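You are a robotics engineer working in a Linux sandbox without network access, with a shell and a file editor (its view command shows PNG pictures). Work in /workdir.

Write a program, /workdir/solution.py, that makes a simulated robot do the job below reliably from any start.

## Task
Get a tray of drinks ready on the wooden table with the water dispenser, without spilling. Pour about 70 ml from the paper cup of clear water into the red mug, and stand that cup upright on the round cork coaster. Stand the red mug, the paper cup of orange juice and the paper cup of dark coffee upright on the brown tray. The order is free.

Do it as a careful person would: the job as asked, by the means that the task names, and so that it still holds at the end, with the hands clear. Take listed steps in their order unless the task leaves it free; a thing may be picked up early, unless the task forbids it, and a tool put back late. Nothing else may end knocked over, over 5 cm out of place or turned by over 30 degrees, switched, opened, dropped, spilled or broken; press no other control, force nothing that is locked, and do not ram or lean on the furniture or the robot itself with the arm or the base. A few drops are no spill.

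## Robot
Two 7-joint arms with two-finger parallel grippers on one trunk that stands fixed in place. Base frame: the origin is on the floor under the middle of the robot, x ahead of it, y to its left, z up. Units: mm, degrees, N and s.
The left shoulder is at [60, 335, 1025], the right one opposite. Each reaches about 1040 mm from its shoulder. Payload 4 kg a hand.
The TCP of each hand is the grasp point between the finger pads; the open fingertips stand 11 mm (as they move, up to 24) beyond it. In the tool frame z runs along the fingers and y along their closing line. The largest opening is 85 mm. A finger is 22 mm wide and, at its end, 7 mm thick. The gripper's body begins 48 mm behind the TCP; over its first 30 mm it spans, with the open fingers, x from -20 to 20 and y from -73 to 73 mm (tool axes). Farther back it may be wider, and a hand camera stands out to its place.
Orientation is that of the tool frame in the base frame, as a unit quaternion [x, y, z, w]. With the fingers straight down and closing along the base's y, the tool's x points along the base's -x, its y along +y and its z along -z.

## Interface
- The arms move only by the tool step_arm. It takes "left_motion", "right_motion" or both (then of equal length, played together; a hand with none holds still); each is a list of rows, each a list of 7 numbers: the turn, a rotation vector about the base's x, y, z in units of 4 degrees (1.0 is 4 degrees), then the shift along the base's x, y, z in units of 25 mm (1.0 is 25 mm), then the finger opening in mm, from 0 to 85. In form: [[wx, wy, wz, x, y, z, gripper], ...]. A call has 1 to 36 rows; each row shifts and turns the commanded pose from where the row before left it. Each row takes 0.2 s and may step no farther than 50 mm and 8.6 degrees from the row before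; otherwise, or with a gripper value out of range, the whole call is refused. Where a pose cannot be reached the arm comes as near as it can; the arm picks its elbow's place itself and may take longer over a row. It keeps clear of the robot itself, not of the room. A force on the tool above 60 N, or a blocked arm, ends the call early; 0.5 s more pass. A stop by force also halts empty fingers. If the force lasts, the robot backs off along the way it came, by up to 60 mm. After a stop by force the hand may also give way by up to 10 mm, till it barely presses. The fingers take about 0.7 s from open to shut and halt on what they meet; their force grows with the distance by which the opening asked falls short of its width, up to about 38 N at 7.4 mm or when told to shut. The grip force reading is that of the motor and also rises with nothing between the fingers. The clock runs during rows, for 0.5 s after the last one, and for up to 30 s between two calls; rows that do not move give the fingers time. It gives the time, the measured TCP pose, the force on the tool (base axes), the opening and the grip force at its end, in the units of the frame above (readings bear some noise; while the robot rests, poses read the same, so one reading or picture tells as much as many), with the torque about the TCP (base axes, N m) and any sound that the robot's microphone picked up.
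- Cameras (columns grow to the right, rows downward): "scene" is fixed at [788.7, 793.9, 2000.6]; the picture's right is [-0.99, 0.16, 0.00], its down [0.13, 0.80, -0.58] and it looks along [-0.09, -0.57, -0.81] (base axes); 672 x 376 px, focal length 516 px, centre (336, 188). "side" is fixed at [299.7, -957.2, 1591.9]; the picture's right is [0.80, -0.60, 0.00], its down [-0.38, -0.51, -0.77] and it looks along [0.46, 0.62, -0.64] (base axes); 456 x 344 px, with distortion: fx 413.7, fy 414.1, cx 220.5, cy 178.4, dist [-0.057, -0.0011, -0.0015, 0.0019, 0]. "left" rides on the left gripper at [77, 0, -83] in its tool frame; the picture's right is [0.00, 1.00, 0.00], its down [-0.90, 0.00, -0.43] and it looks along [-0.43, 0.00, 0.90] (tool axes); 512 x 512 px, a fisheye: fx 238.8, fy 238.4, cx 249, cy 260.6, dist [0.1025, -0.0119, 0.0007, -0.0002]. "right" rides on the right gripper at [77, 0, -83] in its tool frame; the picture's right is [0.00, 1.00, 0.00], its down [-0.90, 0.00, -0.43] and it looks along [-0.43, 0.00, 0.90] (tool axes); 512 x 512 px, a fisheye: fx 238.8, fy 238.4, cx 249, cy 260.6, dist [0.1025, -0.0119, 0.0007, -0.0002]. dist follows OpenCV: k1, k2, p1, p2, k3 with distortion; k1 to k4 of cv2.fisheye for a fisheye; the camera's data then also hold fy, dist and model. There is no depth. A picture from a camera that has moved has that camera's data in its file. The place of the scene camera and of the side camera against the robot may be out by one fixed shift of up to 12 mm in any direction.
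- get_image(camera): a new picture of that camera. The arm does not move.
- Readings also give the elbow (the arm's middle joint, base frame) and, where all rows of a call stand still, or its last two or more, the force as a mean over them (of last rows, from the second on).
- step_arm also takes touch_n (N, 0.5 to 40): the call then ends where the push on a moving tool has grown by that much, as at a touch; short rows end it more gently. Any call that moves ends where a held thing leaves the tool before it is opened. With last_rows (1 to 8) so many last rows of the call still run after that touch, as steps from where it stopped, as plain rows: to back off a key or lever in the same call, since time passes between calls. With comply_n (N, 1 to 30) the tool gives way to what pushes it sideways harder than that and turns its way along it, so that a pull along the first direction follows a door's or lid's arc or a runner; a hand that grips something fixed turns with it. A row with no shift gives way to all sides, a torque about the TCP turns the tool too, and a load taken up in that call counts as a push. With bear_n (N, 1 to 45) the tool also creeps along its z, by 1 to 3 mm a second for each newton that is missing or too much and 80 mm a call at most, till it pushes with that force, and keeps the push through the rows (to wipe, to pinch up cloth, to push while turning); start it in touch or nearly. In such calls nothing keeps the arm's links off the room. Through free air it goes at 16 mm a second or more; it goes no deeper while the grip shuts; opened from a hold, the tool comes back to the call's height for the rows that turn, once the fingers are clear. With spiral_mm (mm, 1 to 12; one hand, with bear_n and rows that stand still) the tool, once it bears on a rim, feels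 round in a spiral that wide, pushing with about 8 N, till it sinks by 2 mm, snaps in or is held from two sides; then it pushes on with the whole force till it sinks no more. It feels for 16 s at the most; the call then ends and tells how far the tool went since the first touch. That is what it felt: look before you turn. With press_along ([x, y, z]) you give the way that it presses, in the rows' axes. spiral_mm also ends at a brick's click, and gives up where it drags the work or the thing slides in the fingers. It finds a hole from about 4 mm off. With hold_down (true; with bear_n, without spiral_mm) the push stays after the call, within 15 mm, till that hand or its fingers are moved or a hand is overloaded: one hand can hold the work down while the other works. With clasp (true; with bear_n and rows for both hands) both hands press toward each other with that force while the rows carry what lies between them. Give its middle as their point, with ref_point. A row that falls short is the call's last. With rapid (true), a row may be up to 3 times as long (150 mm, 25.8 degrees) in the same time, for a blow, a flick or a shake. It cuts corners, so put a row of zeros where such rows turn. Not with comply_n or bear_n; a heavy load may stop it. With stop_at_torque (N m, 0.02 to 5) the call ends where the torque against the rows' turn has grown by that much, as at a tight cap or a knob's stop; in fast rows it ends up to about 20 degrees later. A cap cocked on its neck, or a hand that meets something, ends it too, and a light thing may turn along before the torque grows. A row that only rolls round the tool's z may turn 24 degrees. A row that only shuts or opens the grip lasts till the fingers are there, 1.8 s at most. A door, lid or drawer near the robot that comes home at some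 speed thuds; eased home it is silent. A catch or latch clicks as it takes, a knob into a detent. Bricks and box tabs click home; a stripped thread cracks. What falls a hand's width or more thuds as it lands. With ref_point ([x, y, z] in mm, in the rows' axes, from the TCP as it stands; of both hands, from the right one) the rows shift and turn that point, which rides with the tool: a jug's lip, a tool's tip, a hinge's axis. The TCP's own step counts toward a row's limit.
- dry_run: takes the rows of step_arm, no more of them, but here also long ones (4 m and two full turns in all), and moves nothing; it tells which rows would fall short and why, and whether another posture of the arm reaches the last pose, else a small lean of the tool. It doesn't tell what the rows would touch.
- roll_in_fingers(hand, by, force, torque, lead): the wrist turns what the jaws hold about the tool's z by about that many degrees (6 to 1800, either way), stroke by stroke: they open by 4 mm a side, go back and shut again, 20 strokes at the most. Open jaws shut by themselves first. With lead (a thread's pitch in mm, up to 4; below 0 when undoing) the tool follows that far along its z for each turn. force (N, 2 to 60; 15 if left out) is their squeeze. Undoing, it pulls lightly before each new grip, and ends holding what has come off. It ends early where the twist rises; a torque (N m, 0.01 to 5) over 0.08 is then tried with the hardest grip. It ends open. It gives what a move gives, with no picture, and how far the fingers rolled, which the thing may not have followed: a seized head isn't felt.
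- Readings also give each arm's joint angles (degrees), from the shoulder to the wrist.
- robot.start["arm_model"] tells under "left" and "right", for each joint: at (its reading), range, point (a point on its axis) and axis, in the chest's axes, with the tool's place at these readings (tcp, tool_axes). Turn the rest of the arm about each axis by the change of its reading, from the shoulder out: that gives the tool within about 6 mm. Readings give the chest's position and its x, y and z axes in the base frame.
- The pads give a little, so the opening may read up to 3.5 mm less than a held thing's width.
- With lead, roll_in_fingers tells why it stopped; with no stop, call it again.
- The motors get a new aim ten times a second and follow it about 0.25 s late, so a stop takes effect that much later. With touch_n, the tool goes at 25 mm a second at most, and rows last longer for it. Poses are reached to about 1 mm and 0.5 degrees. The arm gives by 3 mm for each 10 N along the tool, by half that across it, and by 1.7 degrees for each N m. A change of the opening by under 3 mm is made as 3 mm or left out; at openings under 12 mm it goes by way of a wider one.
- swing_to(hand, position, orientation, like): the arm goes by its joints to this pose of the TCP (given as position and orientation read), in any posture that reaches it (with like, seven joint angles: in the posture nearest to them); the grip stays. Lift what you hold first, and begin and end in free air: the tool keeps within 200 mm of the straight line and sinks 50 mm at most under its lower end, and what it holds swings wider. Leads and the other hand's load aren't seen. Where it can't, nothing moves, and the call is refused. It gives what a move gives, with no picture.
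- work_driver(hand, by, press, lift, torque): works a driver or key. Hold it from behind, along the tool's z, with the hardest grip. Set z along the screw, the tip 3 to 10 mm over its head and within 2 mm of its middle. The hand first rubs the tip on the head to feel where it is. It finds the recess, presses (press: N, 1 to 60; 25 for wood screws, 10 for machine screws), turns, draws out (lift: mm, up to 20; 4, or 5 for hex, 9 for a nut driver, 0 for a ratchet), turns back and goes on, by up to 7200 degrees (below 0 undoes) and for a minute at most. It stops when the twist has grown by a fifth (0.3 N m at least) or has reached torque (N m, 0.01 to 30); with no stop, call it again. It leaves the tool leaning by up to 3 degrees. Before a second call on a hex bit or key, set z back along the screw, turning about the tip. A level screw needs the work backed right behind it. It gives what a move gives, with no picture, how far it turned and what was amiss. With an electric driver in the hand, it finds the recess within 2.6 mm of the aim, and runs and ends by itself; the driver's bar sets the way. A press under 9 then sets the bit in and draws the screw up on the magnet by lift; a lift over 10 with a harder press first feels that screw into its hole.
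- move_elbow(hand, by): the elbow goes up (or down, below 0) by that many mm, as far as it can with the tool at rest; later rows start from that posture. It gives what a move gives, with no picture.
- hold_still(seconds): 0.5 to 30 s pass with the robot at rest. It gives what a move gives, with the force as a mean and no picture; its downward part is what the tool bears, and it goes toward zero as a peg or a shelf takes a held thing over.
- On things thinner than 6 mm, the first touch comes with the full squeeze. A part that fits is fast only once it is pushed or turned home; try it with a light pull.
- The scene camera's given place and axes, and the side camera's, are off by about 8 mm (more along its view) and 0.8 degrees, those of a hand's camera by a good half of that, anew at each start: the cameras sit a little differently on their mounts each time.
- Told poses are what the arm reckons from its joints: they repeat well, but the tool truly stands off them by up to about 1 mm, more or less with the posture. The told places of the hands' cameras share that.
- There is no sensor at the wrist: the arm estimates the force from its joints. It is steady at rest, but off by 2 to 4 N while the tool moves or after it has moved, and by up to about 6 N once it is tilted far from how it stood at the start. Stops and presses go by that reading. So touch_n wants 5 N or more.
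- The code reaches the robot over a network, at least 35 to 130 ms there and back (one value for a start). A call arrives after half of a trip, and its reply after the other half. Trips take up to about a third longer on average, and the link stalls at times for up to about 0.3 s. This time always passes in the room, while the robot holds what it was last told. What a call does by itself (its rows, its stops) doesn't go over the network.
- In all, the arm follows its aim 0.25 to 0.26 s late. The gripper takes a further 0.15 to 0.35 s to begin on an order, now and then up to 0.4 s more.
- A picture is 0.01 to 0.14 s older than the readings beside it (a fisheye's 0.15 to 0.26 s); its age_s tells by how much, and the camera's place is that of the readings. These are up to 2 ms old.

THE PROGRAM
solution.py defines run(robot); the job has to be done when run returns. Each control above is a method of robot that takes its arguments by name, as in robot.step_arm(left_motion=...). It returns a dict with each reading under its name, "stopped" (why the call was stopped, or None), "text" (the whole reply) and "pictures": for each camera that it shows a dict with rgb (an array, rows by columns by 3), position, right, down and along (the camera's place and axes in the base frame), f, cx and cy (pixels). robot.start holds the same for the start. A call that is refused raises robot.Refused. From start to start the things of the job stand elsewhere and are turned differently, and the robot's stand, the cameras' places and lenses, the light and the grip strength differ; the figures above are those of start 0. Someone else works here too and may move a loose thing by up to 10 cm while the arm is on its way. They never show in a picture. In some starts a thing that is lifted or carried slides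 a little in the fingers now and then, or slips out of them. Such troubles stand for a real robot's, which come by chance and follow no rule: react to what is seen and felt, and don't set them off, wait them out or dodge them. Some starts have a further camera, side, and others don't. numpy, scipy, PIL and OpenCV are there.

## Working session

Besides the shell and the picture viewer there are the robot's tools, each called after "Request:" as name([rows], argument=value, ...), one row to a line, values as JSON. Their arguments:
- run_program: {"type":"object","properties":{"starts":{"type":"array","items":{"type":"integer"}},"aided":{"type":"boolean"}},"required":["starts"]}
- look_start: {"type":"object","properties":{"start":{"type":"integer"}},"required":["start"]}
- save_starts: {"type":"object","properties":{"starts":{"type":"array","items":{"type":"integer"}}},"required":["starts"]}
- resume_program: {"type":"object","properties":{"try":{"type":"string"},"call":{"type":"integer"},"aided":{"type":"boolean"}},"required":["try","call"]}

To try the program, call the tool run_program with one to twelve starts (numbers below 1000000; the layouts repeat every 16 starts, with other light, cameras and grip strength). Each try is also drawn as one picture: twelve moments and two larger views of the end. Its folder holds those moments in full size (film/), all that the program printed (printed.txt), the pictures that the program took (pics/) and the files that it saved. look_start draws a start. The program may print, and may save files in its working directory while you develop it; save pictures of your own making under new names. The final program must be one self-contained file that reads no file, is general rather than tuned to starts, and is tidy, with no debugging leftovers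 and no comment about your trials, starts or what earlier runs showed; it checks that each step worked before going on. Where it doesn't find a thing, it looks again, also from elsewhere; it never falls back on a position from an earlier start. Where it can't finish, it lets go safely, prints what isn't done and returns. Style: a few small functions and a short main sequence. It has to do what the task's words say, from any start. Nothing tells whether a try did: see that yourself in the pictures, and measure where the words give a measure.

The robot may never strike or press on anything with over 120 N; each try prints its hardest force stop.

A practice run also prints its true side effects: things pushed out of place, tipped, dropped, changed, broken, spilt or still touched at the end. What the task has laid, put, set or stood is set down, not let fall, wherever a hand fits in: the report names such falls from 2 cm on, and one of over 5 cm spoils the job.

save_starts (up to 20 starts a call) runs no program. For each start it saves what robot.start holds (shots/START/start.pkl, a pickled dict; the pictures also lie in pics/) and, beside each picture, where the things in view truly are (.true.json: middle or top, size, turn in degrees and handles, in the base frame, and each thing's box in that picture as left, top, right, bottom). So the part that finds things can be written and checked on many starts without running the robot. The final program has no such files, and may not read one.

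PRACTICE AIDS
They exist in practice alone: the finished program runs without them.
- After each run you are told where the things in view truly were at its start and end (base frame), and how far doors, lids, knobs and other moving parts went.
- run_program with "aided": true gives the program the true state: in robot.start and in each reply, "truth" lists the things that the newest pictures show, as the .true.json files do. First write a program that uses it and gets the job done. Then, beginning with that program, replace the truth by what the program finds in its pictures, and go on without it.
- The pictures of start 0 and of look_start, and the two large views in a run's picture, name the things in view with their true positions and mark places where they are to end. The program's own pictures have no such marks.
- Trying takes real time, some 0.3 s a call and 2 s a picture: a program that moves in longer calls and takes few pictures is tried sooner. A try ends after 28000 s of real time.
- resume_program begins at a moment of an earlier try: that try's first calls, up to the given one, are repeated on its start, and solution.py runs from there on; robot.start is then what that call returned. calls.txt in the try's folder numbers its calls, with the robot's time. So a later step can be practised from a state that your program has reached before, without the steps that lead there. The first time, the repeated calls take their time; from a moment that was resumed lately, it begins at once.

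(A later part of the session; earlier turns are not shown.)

```bash
cd /workdir && ls && wc -l src/*.py dev/hook.py && cat src/c_robot.py
```

```text
build.sh
dev
pics
runs
shots
solution.py
src
start0
  324 src/a_vision.py
  258 src/b_plan.py
  279 src/c_robot.py
   47 dev/hook.py
  908 total


# ---------------------------------------------------------------- moving the arms

OPEN = 85.0
GRIP = {"mug": 66.0, "water": 58.0, "juice": 58.0, "coffee": 58.0}
POSTURE = [0, 20, 0, 100, 0, 20, 0]


class Setback(Exception):
    """A step did not work out."""


class Arms:
    def __init__(self, robot):
        self.robot, self.reading = robot, robot.start
        self.opening = {hand: OPEN for hand in SHOULDER}
        self.mounts = {hand: np.zeros(6) for hand in SHOULDER}

    def pose(self, hand):
        return np.array(self.reading[hand + "_position"]), Rotation.from_quat(self.reading[hand + "_orientation"]).as_matrix()

    def motion(self, hand, points, turns):
        spins = (turns[1:] * turns[:-1].inv()).as_rotvec(degrees=True)
        return {hand + "_motion": [[*spin / 4, *shift / 25, self.opening[hand]] for spin, shift in zip(spins, np.diff(points, axis=0))]}

    def through(self, hand, poses):
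        points, axes = zip(self.pose(hand), *poses)
        return np.array(points), Rotation.from_matrix(axes)

    def reaches(self, hand, poses):
        return "every row is in reach" in self.robot.dry_run(**self.motion(hand, *self.through(hand, poses)))["text"]

    def follow(self, hand, poses, pace=1.0, **options):
        """Moves through poses, starting and stopping softly. Tells whether the last one was reached."""
        points, turns = self.through(hand, poses)
        lengths = np.linalg.norm(np.diff(points, axis=0), axis=1)
        angles = np.degrees((turns[1:] * turns[:-1].inv()).magnitude())
        effort = np.cumsum([0, *np.maximum(lengths / 45, angles / 7.5) + 1e-6])
        rows = max(1.5 * effort[-1] / pace, 0.7 * np.sqrt(lengths.sum()), 2)
        parts = int(np.ceil(rows / 36))
        share = np.linspace(0, 1, int(np.ceil(rows / parts)) + 1)
        for part in range(parts):
            at = np.minimum((part + share ** 2 * (3 - 2 * share)) / parts, 1) * effort[-1]
            between = np.column_stack([np.interp(at, effort, column) for column in points.T])
            self.reading = self.robot.step_arm(**self.motion(hand, between, Slerp(effort, turns)(at)), **options)
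            if self.reading["stopped"]:
                return False
        return np.linalg.norm(self.pose(hand)[0] - points[-1]) < 8

    def go(self, hand, poses, pace=1.0):
        if poses is None or not self.follow(hand, poses, pace):
            raise Setback(f"the {hand} hand did not get through")

    def swing(self, hand, tcp, axes, posture):
        self.reading = self.robot.swing_to(hand=hand, position=tcp.tolist(), like=posture,
                                           orientation=Rotation.from_matrix(axes).as_quat().tolist())

    def grip(self, hand, opening):
        self.opening[hand] = opening
        self.reading = self.robot.step_arm(**{hand + "_motion": [[0, 0, 0, 0, 0, 0, opening]]})

    def wait(self, seconds):
        self.reading = self.robot.hold_still(seconds=seconds)

    def view(self, hand):
        self.wait(0.5)
        return View(self.robot.get_image(camera=hand)["pictures"][hand], *self.pose(hand), self.mounts[hand])


def outward(hand):
    return 1 if hand == "left" else -1


def lookout(hand, azimuth):
    return SHOULDER[hand] + 370 * heading(0.6 * azimuth) + 215 * UP, tool_axes(azimuth, 50)


def resting(hand):
    azimuth = 70 * outward(hand)
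    return SHOULDER[hand] + 560 * heading(azimuth) + 70 * UP, tool_axes(azimuth, 40)


def settle(arms, hand):
    """Brings an arm, from near its resting place, to rest there with the elbow up."""
    arms.swing(hand, *resting(hand), [-70, *POSTURE[1:]])


def rest(arms, scene, hand):
    if np.linalg.norm(arms.pose(hand)[0] - resting(hand)[0]) > 20:
        arms.follow(hand, route(scene, hand, None, arms.pose(hand), resting(hand)))
        settle(arms, hand)


# ---------------------------------------------------------------- looking

def note(scene, view, held=None):
    """Enters what a picture shows into the scene. Gives the names of the things that it shows."""
    seen = {"coaster": find_coaster(view)}
    seen["tray"], yaw = find_tray(view) or (None, None)
    seen = {name: place for name, place in seen.items() if place is not None}
    rims = {name: rim for name, rim in find_vessels(view).items() if name != held}
    for name, rim in rims.items():
        top = scene.support(rim) + size(name)[1]
        rims[name] = view.eye + (rim - view.eye) * (top - view.eye[2]) / (rim[2] - view.eye[2])
        seen[name] = rims[name] - size(name)[1] * UP
    for name, place in seen.items():
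        doubt = 3 * view.pixel_size(place) / view.steepness(place)
        moved = flat(place - scene.at.get(name, place)) > 3 + doubt + scene.doubt.get(name, 0)
        if moved or doubt < scene.doubt.get(name, np.inf) + 0.5:
            scene.at[name], scene.doubt[name] = place, doubt
            scene.tray_yaw = yaw if name == "tray" else scene.tray_yaw
        if name == "mug":
            scene.handle_votes = scene.handle_votes * (0 if moved else 0.5) + handle_votes(view, rims[name])
    scene.wood |= shows_wood(view, TABLE_CELLS)
    return set(seen)


def survey(arms):
    """Looks over the table from above with both hands, and calibrates their cameras."""
    for hand in SHOULDER:
        arms.go(hand, [(lookout(hand, 0)[0], arms.pose(hand)[1])])
        arms.swing(hand, *lookout(hand, 0), [0, -10, 0, 95, 0, 55, 0])
    views = []
    for hand, azimuths in (("left", (0, -40)), ("right", (0, 40, -55))):
        for azimuth in azimuths:
            arms.go(hand, [lookout(hand, azimuth)])
            views.append(arms.view(hand))
        arms.go(hand, [lookout(hand, 55 * outward(hand))])
        settle(arms, hand)
    calibrate(views, list(arms.mounts.values()))
    scene = Scene()
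    scene.at["taps"] = find_taps(views)
    for view in views:
        note(scene, view)
    return scene


def look_for(arms, scene, hand, name, held=None, balls=GRIPPER_BALLS):
    """Looks from one place after another at where a thing last was, until it shows."""
    for pose in viewpoints(scene, hand, held, scene.at[name], arms.pose(hand), balls):
        path = route(scene, hand, held, arms.pose(hand), pose, balls)
        if path and arms.reaches(hand, path):
            arms.go(hand, path)
            if name in note(scene, arms.view(hand), held):
                return True
    return False


# ---------------------------------------------------------------- handling

def stance(name, foot, azimuth, pitch):
    """The tool poses at a vessel: high before it, low before it, round it, and with it lifted."""
    axes, tcp = tool_axes(azimuth, pitch), grip_point(name, foot)
    before = tcp + APPROACH * (UP - heading(azimuth))
    return [(point, axes) for point in (at_height(before, tcp[2] + LIFT), before, tcp, tcp + LIFT * UP)]


def way_to_place(scene, job, start, place, balls):
    """The route of a held vessel to over a place, and the stance there; None if there is none."""
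    costs = stance_costs(scene, job.hand, job.name, place, balls, np.array([job.pitch]))[0]
    for i in np.argsort(costs)[:min(4, np.isfinite(costs).sum())]:
        poses = stance(job.name, place, AZIMUTHS[i], job.pitch)
        path = route(scene, job.hand, job.name, start, poses[3], balls)
        if path:
            yield path, poses


def way_to_mug(scene, job, start, balls):
    costs = pour_costs(scene, job.hand, np.array([job.pitch]))[0]
    for i in np.argsort(costs, axis=None)[:min(6, np.isfinite(costs).sum())]:
        azimuth, side = AZIMUTHS[i // len(POUR_SIDES)], POUR_SIDES[i % len(POUR_SIDES)]
        path = route(scene, job.hand, job.name, start, pour_pose(scene.at["mug"], azimuth, job.pitch, side, 0), balls)
        if path:
            yield path, azimuth, side


def pours(scene, job):
    return job.name == "water" and not scene.poured and job.place[2] > TABLE


def can_do(arms, scene, job):
    """Whether the arm can follow a job from where it is to the end."""
    high, _, around, lifted = stance(job.name, scene.at[job.name], job.azimuth, job.pitch)
    path = route(scene, job.hand, None, arms.pose(job.hand), high)
    if not path:
        return False
    poses, balls = [*path[1::2], around, lifted], load_balls(job.name, job.pitch, scene.handle - job.azimuth)
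    if pours(scene, job):
        for path, azimuth, side in way_to_mug(scene, job, lifted, balls):
            poses += path[1::2] + [pour_pose(scene.at["mug"], azimuth, job.pitch, side, tilt) for tilt in (40, 80, 40, 0)]
            break
        else:
            return False
    for path, (high, _, around, _) in way_to_place(scene, job, poses[-1], job.place, balls):
        return arms.reaches(job.hand, [*poses, *path[1::2], around, high])
    return False


def take(arms, scene, job):
    """Goes to a vessel, looking at it on the way, and lifts it. Gives up if it stands elsewhere than planned."""
    hand, name, planned = job.hand, job.name, scene.at[job.name]
    poses = lambda: stance(name, scene.at[name], job.azimuth, job.pitch)
    arms.go(hand, route(scene, hand, None, arms.pose(hand), poses()[0]))
    for step in (1, 2):
        seen = note(scene, arms.view(hand))
        if name not in seen or flat(scene.at[name] - planned) > 15:
            raise Setback(f"the {name} is not where it was")
        if step == 2 and name == "mug" and handle_in_way(scene, job.azimuth):
            arms.go(hand, [(poses()[2][0] - APPROACH * heading(job.azimuth), poses()[2][1])], 0.5)
        arms.go(hand, [poses()[step]], 0.3 if step == 2 else 1)
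    rim_in_hand(arms.view(hand), name)
    arms.grip(hand, GRIP[name])
    rim_in_hand(arms.view(hand), name)
    arms.go(hand, [poses()[3]])
    rim_in_hand(arms.view(hand), name)


def pour(arms, scene, job, balls):
    hand = job.hand
    look_for(arms, scene, hand, "mug", job.name, balls)
    path, azimuth, side = next(way_to_mug(scene, job, arms.pose(hand), balls))
    arms.go(hand, path)
    rim_in_hand(arms.view(hand), job.name)
    tilted = lambda start, end: [pour_pose(scene.at["mug"], azimuth, job.pitch, side, tilt) for tilt in np.linspace(start, end, 9)[1:]]
    for tilt in (54, 60):
        arms.go(hand, tilted(0, 35), 0.6)
        arms.go(hand, tilted(35, tilt), 0.2)
        arms.view(hand)
        arms.wait(2)
        arms.view(hand)
        arms.go(hand, tilted(tilt, 0), 0.6)
        arms.wait(1)
        arms.view(hand)
    scene.poured = True


def put(arms, scene, job, balls):
    hand, name = job.hand, job.name
    if job.place[2] > TABLE:
        look_for(arms, scene, hand, "coaster" if name == "water" else "tray", name, balls)
    path, (high, low, around, _) = next(way_to_place(scene, job, arms.pose(hand), job.place, balls))
    arms.go(hand, path)
    rim_in_hand(arms.view(hand), name)
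    arms.go(hand, [around], 0.5)
    rim_in_hand(arms.view(hand), name)
    arms.grip(hand, OPEN)
    scene.at[name], scene.doubt[name] = job.place, 5
    scene.handle_votes = scene.handle_votes * (name != "mug")
    arms.go(hand, [low])
    note(scene, arms.view(hand))
    arms.go(hand, [high])
    note(scene, arms.view(hand))


def run(robot):
    arms = Arms(robot)
    scene = survey(arms)
    moves = Counter()
    for _ in range(14):
        if all(scene.is_home(name) for name in DRINKS):
            break
        job = next(job for job in plan(scene, moves) if can_do(arms, scene, job))
        rest(arms, scene, "left" if job.hand == "right" else "right")
        try:
            take(arms, scene, job)
        except Setback as e:
            print(e)
            tcp, axes = arms.pose(job.hand)
            arms.go(job.hand, [(at_height(tcp, TABLE + 200), axes)])
            look_for(arms, scene, job.hand, job.name)
            continue
        balls = load_balls(job.name, job.pitch, scene.handle - job.azimuth)
        if pours(scene, job):
            pour(arms, scene, job, balls)
        put(arms, scene, job, balls)
        moves[job.name] += 1
    for hand in SHOULDER:
        rest(arms, scene, hand)
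```

```bash
cd /workdir && cat src/a_vision.py
```

```text
import copy
from collections import Counter, namedtuple

import cv2
import numpy as np
from scipy import ndimage
from scipy.optimize import least_squares
from scipy.spatial.transform import Rotation, Slerp

UP = np.array([0.0, 0.0, 1.0])
TABLE = 750.0
CUP_R, CUP_H = 36.5, 80.0
MUG_R, MUG_H = 39.0, 95.0
COASTER_R, COASTER_H = 50.0, 6.0
TRAY_HALF, TRAY_CORNER, TRAY_RIM, TRAY_FLOOR = (105.0, 60.0), 45.0, 20.0, 4.0
TAP_HEIGHT, TAP_SPACING = 139.0, 94.0
HANDLE_WAYS = np.arange(0, 360, 4)
GRIPPER_OUTLINE = ([0, 0.28, 0.3, 0.44, 0.62, 0.86, 1.1], [0.58, 0.58, 0.11, 0.12, 0.33, 0.35, 0.62])
KNUCKLE_HOLES = np.array([[20.6, side * y, z] for side in (-1, 1) for y, z in ((29.3, -59.2), (23.7, -65.7))])


# ---------------------------------------------------------------- geometry

def heading(degrees):
    """Level unit vectors in the given directions."""
    a = np.radians(degrees)
    return np.stack([np.cos(a), np.sin(a), 0 * a], -1)


def bearing(v):
    return np.degrees(np.arctan2(v[..., 1], v[..., 0]))


def flat(v):
    """Level length of vectors."""
    return np.hypot(v[..., 0], v[..., 1])


def wrap(degrees, period=360):
    return (degrees + period / 2) % period - period / 2


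def turn(rotvec):
    return Rotation.from_rotvec(rotvec, degrees=True).as_matrix()


def at_height(point, z):
    return np.array([point[0], point[1], z])


def grid(centre, half, step):
    """A level square of points; rows run along x, columns along y."""
    line = np.arange(-half, half + step / 2, step)
    x, y = np.meshgrid(line, line, indexing="ij")
    return np.asarray(centre) + np.dstack([x, y, 0 * x])


def outline(radius, half=(0, 0), yaw=0.0):
    """Points and outward normals of a level rectangle with round corners, by default a circle."""
    ways = heading(np.arange(0, 360, 5))
    points = ways / abs(ways).max(1, keepdims=True) * [half[0] + radius, half[1] + radius, 0]
    core = np.clip(points, [-half[0], -half[1], 0], [*half, 0])
    out = (points - core) / flat(points - core)[:, None]
    return (core + radius * out) @ turn(yaw * UP).T, out @ turn(yaw * UP).T


# ---------------------------------------------------------------- seeing

class View:
    """A hand camera's picture; mount is that camera's correction (shift, turn) in tool axes.

    colour holds the logarithms of green, red/green and blue/green, each less the value of the wooden table.
    """

    def __init__(self, picture, tcp, axes, mount):
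        self.picture, self.tcp, self.axes, self.mount = picture, tcp, axes, mount
        rgb = cv2.GaussianBlur(picture["rgb"].astype(np.float32), (0, 0), 0.7) + 4
        self.white = np.log(np.minimum(rgb[..., 0], rgb[..., 2]))
        r, g, b = np.moveaxis(np.log(cv2.GaussianBlur(rgb, (0, 0), 0.7)), 2, 0)
        colour = np.dstack([g, r - g, b - g])
        wood = (abs(r - g - 0.07) < 0.1) & (abs(b - g + 0.36) < 0.14) & (g > 3.6)
        self.colour = colour - (np.median(colour[wood], 0) if wood.sum() > 500 else np.float32([4.5, 0.07, -0.31]))

    @property
    def eye(self):
        return np.asarray(self.picture["position"]) + self.axes @ self.mount[:3]

    def pixels(self, points):
        p = self.picture
        twist = turn(self.axes @ self.mount[3:])
        c = (points - self.eye) @ twist @ np.column_stack([p["right"], p["down"], p["along"]])
        off = flat(c) + 1e-9
        angle = np.minimum(np.arctan2(off, c[..., 2]), 1.5)
        scale = angle * np.polyval([*p["dist"][::-1], 1], angle ** 2) / off
        return np.stack([p["cx"] + p["f"] * scale * c[..., 0], p["cy"] + p["fy"] * scale * c[..., 1]], -1)

    def sample(self, image, points):
        uv = self.pixels(points).astype(np.float32)
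        values = cv2.remap(image, uv.reshape(-1, uv.shape[-2], 2), None, cv2.INTER_LINEAR)
        return values.reshape(uv.shape[:-1] + image.shape[2:])

    def sees(self, points):
        """Whether points lie in the lens's circle and are not hidden by the open gripper."""
        p = self.picture
        uv = self.pixels(points)
        off = (uv - [p["cx"], p["cy"]]) / p["f"]
        clear = off[..., 1] < np.interp(abs(off[..., 0]), *GRIPPER_OUTLINE)
        return clear & (flat(off) < 1.16) & (abs(uv - 255.5) < 252).all(-1)

    def pixel_size(self, point):
        return np.linalg.norm(point - self.eye) / self.picture["f"]

    def steepness(self, point):
        return (self.eye[2] - point[2]) / np.linalg.norm(point - self.eye)


def edge_offsets(view, image, ring, out, reach):
    """For each point of a ring, how far outward the image falls most steeply, and how steeply."""
    steps = np.linspace(-reach, reach, 41)
    profile = view.sample(image, ring[:, None] + steps[:, None] * out[:, None])
    fall = -ndimage.gaussian_filter1d(profile, 1.5, order=1, mode="nearest") * np.hanning(45)[2:-2] ** 0.3
    best = np.clip(fall.argmax(1), 1, 39)
    a, b, c = (fall[np.arange(len(best)), best + i] for i in (-1, 0, 1))
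    shift = np.clip(0.5 * (a - c) / np.minimum(a - 2 * b + c, -1e-9), -1, 1)
    return steps[best] + shift * reach / 20, b * 20 / reach


def robust_fit(basis, values, usable, spread):
    """A linear fit that disregards stray values. Gives its coefficients and which values it fits."""
    weight = usable * 1.0
    for _ in range(6):
        coefficients = np.linalg.lstsq(basis * weight[:, None], values * weight, rcond=None)[0]
        miss = (values - basis @ coefficients) / spread
        weight = usable / (1 + miss ** 2)
    return coefficients, usable & (abs(miss) < 1.3)


def fit_outline(view, image, centre, radius, half=(0, 0), yaw=0.0, slack=5):
    """Fits an outline to where the image falls. Gives centre, radius, yaw and the share of it that was seen."""
    pixel = view.pixel_size(centre)
    for reach in (slack + pixel, 2 + 1.5 * pixel, 1 + 1.5 * pixel):
        ring, out = outline(radius, half, yaw)
        basis = np.column_stack([out[:, :2], np.ones(len(out)), np.cross(ring, out)[:, 2].round(6)])
        offset, fall = edge_offsets(view, image, centre + ring, out, reach)
        good = view.sees(centre + ring) & (fall * pixel > 0.015)
        if good.sum() < 20:
            return centre, radius, yaw, 0.0
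        change, fits = robust_fit(basis, offset, good, 0.3 + 0.4 * pixel + 0.01 * half[0])
        centre, radius, yaw = centre + [*change[:2], 0], radius + change[2], yaw + np.degrees(change[3])
        if not 20 < radius < 70:
            return centre, radius, yaw, 0.0
    return centre, radius, yaw, fits.mean()


def outline_matches(view, image, z, radius, half=(0, 0), yaws=(0.0,), step=2.5, least=0.42):
    """(centre, yaw) of the places at height z where the image falls outward along an outline, best first."""
    points = grid(at_height(view.eye, z), min(1.9 * (view.eye[2] - z), 800), step)
    gx, gy = np.gradient(cv2.GaussianBlur(view.sample(image, points), (0, 0), 0.8))
    weight = view.sees(points) / (np.hypot(gx, gy) + 0.02)
    size = int((np.hypot(*half) + radius) / step) + 4
    scores = []
    for yaw in yaws:
        ring, out = outline(radius, half, yaw)
        kernel = np.zeros((2 * size + 1, 2 * size + 1, 3))
        np.add.at(kernel, tuple((ring[:, :2] / step + size).round().astype(int).T), -out / len(out))
        kernel = cv2.GaussianBlur(kernel, (0, 0), 0.7)
        scores.append(cv2.filter2D(gx * weight, -1, kernel[..., 0]) + cv2.filter2D(gy * weight, -1, kernel[..., 1]))
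    score, which = np.max(scores, 0), np.argmax(scores, 0)
    peaks = (score == ndimage.maximum_filter(score, 15)) & (score > least)
    return [(points[peaks][i], yaws[which[peaks][i]]) for i in np.argsort(-score[peaks])[:12]]


def name_rim(view, centre, radius):
    """Tells by the colours on, in and under a rim whose it is."""
    pixel = view.pixel_size(centre)
    rim = np.median(view.sample(view.colour, centre + outline(radius - 1.5 - pixel)[0]), 0)
    edge = np.median(view.sample(view.colour, centre + outline(radius + 0.3 * pixel)[0]), 0)
    disc = grid(centre, 26, 2)
    inside = view.sample(view.colour, disc)[flat(disc - centre) < 27]
    near_side = centre + (radius - 5) * heading(bearing(view.eye - centre) + np.linspace(-40, 40, 9))
    wall = np.median(view.sample(view.colour, near_side - np.linspace(14, 40, 6)[:, None, None] * UP), (0, 1))
    if not (rim[0] > -0.6 and 0.08 < rim[2] < 0.42):
        return None
    if np.mean(inside[:, 2] < -0.3) > 0.12:
        return "juice"
    if edge[1] > 0.02:
        return "mug" if np.mean(inside[:, 1] > 0.2) < 0.1 else None
    if edge[1] < -0.065:
        return "other mug" if wall[1] < -0.22 else None
    if np.mean((inside[:, 0] < rim[0] - 0.7) & (inside[:, 1] > 0)) > 0.1:
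        return "coffee"
    if np.mean(inside[:, 1] < rim[1] - 0.05) > 0.07 and rim[2] < 0.27:
        return "water"


def find_vessels(view):
    """The rim centres of the cups and mugs that a picture shows, by name."""
    found = {}
    for z, edge, names in ((TABLE + CUP_H, CUP_R, ("water", "juice", "coffee")), (TABLE + MUG_H, MUG_R, ("mug", "other mug"))):
        for start, _ in outline_matches(view, view.white, z, edge + 0.5):
            centre, radius, _, share = fit_outline(view, view.white, start, edge)
            steep = view.steepness(centre)
            name = name_rim(view, centre, radius) if share > 0.7 and steep > 0.5 and abs(radius - edge) < 5 else None
            if name in names and share * steep > found.get(name, (0,))[0]:
                found[name] = share * steep, centre
    return {name: centre for name, (_, centre) in found.items()}


def rim_in_hand(view, name):
    """The centre of the rim between the fingers and its widths ahead and aside, as shares of the round rim's; or None.

    A gripped paper cup is oval, so its distance from the camera is told by the width ahead.
    """
    radius, aside = size(name)[0], view.axes[:, 1]
    angles = np.radians(np.arange(-150, 151, 4))
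    parts = np.column_stack([np.cos(angles), np.sin(angles)])
    ways = np.array([np.cross(aside, -UP), aside])
    out, basis = parts @ ways, np.column_stack([parts, parts ** 2])
    centre = view.tcp + GRIP_DEPTH * UP
    tries = np.mgrid[-12:13:1.5, -4.5:5:1.5, 0.8:1.15:0.025, 0.8:1.01:0.05].reshape(4, -1).T
    tries[:, 2:] = radius * tries[:, 2:3] * np.column_stack([np.ones(len(tries)), tries[:, 3]])
    rings = centre + (tries[:, None, :2] + tries[:, None, 2:] * parts) @ ways
    bright = cv2.GaussianBlur(view.white, (0, 0), 1.2)
    crest = view.sample(bright, rings - 1.3 * out)
    contrast = np.minimum(crest - view.sample(bright, rings + 1.5 * out), 3 * (crest - view.sample(bright, rings - 4.5 * out)) + 0.1)
    shape = tries[np.clip(contrast, -0.1, 0.25).mean(1).argmax()]
    for reach in (2.5, 1.5):
        offset, fall = edge_offsets(view, view.white, centre + (shape[:2] + shape[2:] * parts) @ ways, out, reach)
        change, fits = robust_fit(basis, offset, fall > 0.03, 0.4)
        shape = shape + change
    if fits.mean() > 0.55:
        rim = centre + shape[:2] @ ways
        return view.eye + (rim - view.eye) * radius / shape[2], shape[3] / shape[2], fits.mean()


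def handle_votes(view, rim):
    """For each of HANDLE_WAYS, how much the picture speaks for the mug's handle standing out that way."""
    profile = np.array([[52, -19], [58, -19], [64, -22], [69, -28], [71, -36], [71, -44], [69, -52]])
    points = rim + heading(HANDLE_WAYS)[:, None] * profile[:, :1] + UP * profile[:, 1:]
    ray = points - view.eye
    crossings = [view.eye + ray * (rim[2] - depth - view.eye[2]) / ray[..., 2:] for depth in np.linspace(0, MUG_H, 12)]
    beside = flat(np.array(crossings) - rim).min(0) > MUG_R + 2 + 1.5 * view.pixel_size(rim)
    light, red, _ = np.moveaxis(view.sample(view.colour, points), -1, 0)
    handle = view.sees(points) & beside & (red > 0.3) & (light + red > -0.75)
    narrow = handle & ~np.roll(handle, 7, 0) & ~np.roll(handle, -7, 0)
    votes = narrow.sum(1) - 0.7 * np.sum(view.sees(points) & beside & (red < 0.2), 1)
    return ndimage.gaussian_filter1d(votes, 1, mode="wrap") / view.pixel_size(rim)


def find_coaster(view):
    """The middle of the coaster's top, or None."""
    cork = cv2.GaussianBlur(2 * np.minimum(view.colour[..., 1], 0.15), (0, 0), 1)
    for start, _ in outline_matches(view, cork, TABLE + COASTER_H, COASTER_R, least=0.3):
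        centre, radius, _, share = fit_outline(view, cork, start, COASTER_R)
        _, red, blue = np.median(view.sample(view.colour, centre + outline(COASTER_R - 6)[0]), 0)
        if share > 0.5 and abs(radius - COASTER_R) < 3 and 0.08 < red < 0.28 and -0.2 < blue < 0.08:
            return centre


def find_tray(view):
    """The middle of the tray's floor and the direction of its long side, or None."""
    brown = cv2.GaussianBlur(2 * np.minimum(view.colour[..., 1], 0.12) + np.clip(view.colour[..., 2], -0.2, 0.2), (0, 0), 1)
    for start, yaw in outline_matches(view, brown, TABLE + TRAY_RIM, TRAY_CORNER, TRAY_HALF, np.arange(0, 180, 6), 5, 0.25)[:3]:
        centre, radius, yaw, share = fit_outline(view, brown, start, TRAY_CORNER, TRAY_HALF, yaw, 10)
        inner = centre + outline(TRAY_CORNER - 15, TRAY_HALF, yaw)[0]
        _, red, blue = np.moveaxis(view.sample(view.colour, inner), -1, 0)
        if share > 0.5 and abs(radius - TRAY_CORNER) < 4 and np.mean((0.04 < red) & (red < 0.25) & (blue > 0.08)) > 0.5:
            return at_height(centre, TABLE + TRAY_FLOOR), yaw


def find_taps(views):
    """The point between the dispenser's pink and blue tap labels, or None."""
    points = grid([700, -300, TABLE + TAP_HEIGHT], 800, 4)
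    side = np.array([0, TAP_SPACING / 2, 0])
    score = 0
    for view in views:
        pink, between, blue = (view.sample(view.colour, points + k * side) for k in (1, 0, -1))
        fits = (pink[..., 1] > 0.35) & (pink[..., 2] > 0.22) & (pink[..., 0] > -0.6) & (abs(between[..., 1]) < 0.2)
        score = score + ndimage.gaussian_filter(1.0 * (fits & (blue[..., 1] < -0.2) & (blue[..., 2] > 0.6)), 2)
    return points[np.unravel_index(score.argmax(), score.shape)] if score.max() > 0.4 else None


def shows_wood(view, points):
    light, red, blue = np.moveaxis(view.sample(view.colour, points), -1, 0)
    return view.sees(points) & (light > -0.5) & (abs(red) < 0.06) & (abs(blue) < 0.11)


def find_holes(view):
    """Pixels of the four dark holes in the open gripper's knuckles; NaN for one that does not show."""
    image = cv2.GaussianBlur(view.white, (0, 0), 1.3)
    around = [np.roll(image, np.round(8 * h[:2]).astype(int), (0, 1)) for h in heading(np.arange(0, 360, 30))]
    dot = ndimage.maximum_filter(np.clip(np.min(around, 0) - image, 0, 0.5), 5)
    shifts = np.mgrid[-16:16, -16:16, -16:16].reshape(3, -1).T
    holes = view.tcp + (KNUCKLE_HOLES[:, None] + shifts) @ view.axes.T
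    score = view.sample(dot, holes.reshape(-1, 32, 3)).reshape(4, -1)
    best = np.argmax(score.sum(0) - 0.002 * np.linalg.norm(shifts, axis=1))
    spots = view.pixels(holes[:, best])
    dark = cv2.GaussianBlur(image, (0, 0), 5) - image
    for spot in list(spots) * 6:
        patch = cv2.getRectSubPix(dark, (13, 13), tuple(spot))
        spot += np.array(ndimage.center_of_mass(np.maximum(patch - 0.4 * patch.max(), 1e-6))[::-1]) - 6
    spots[(score[:, best] < 0.25) | (spots[:, 1] > 503)] = np.nan
    return spots


def calibrate(views, mounts):
    """Corrects the cameras' mounts so that the grippers show where they are and all views agree on the rims."""
    holes = [(view, find_holes(view)) for view in {id(view.mount): view for view in views}.values()]

    def misfit(x, sightings):
        for mount, values in zip(mounts, x[:12].reshape(2, 6)):
            mount[:] = values
        errors = [np.nan_to_num(view.pixels(view.tcp + KNUCKLE_HOLES @ view.axes.T) - uv).ravel() / 0.5 for view, uv in holes]
        errors += [(view.pixels(at_height(x[12 + 2 * i:], z)) - uv) / spread for view, i, z, uv, spread in sightings]
        return np.concatenate([*errors, x[:12] / np.tile([4, 4, 6, 0.4, 0.4, 0.4], 2)])

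    x = least_squares(misfit, np.zeros(12), loss="soft_l1", args=([],)).x
    found = [(view, name, rim) for view in views for name, rim in find_vessels(view).items()]
    names = sorted({name for _, name, _ in found})
    x = np.concatenate([x, *(np.median([rim[:2] for _, n, rim in found if n == name], 0) for name in names)])
    sightings = [(view, names.index(name), rim[2], view.pixels(rim), 0.3 + 0.5 / view.pixel_size(rim)) for view, name, rim in found]
    for loss in ("soft_l1", "cauchy"):
        x = least_squares(misfit, x, loss=loss, args=(sightings,)).x
    misfit(x, sightings)
```

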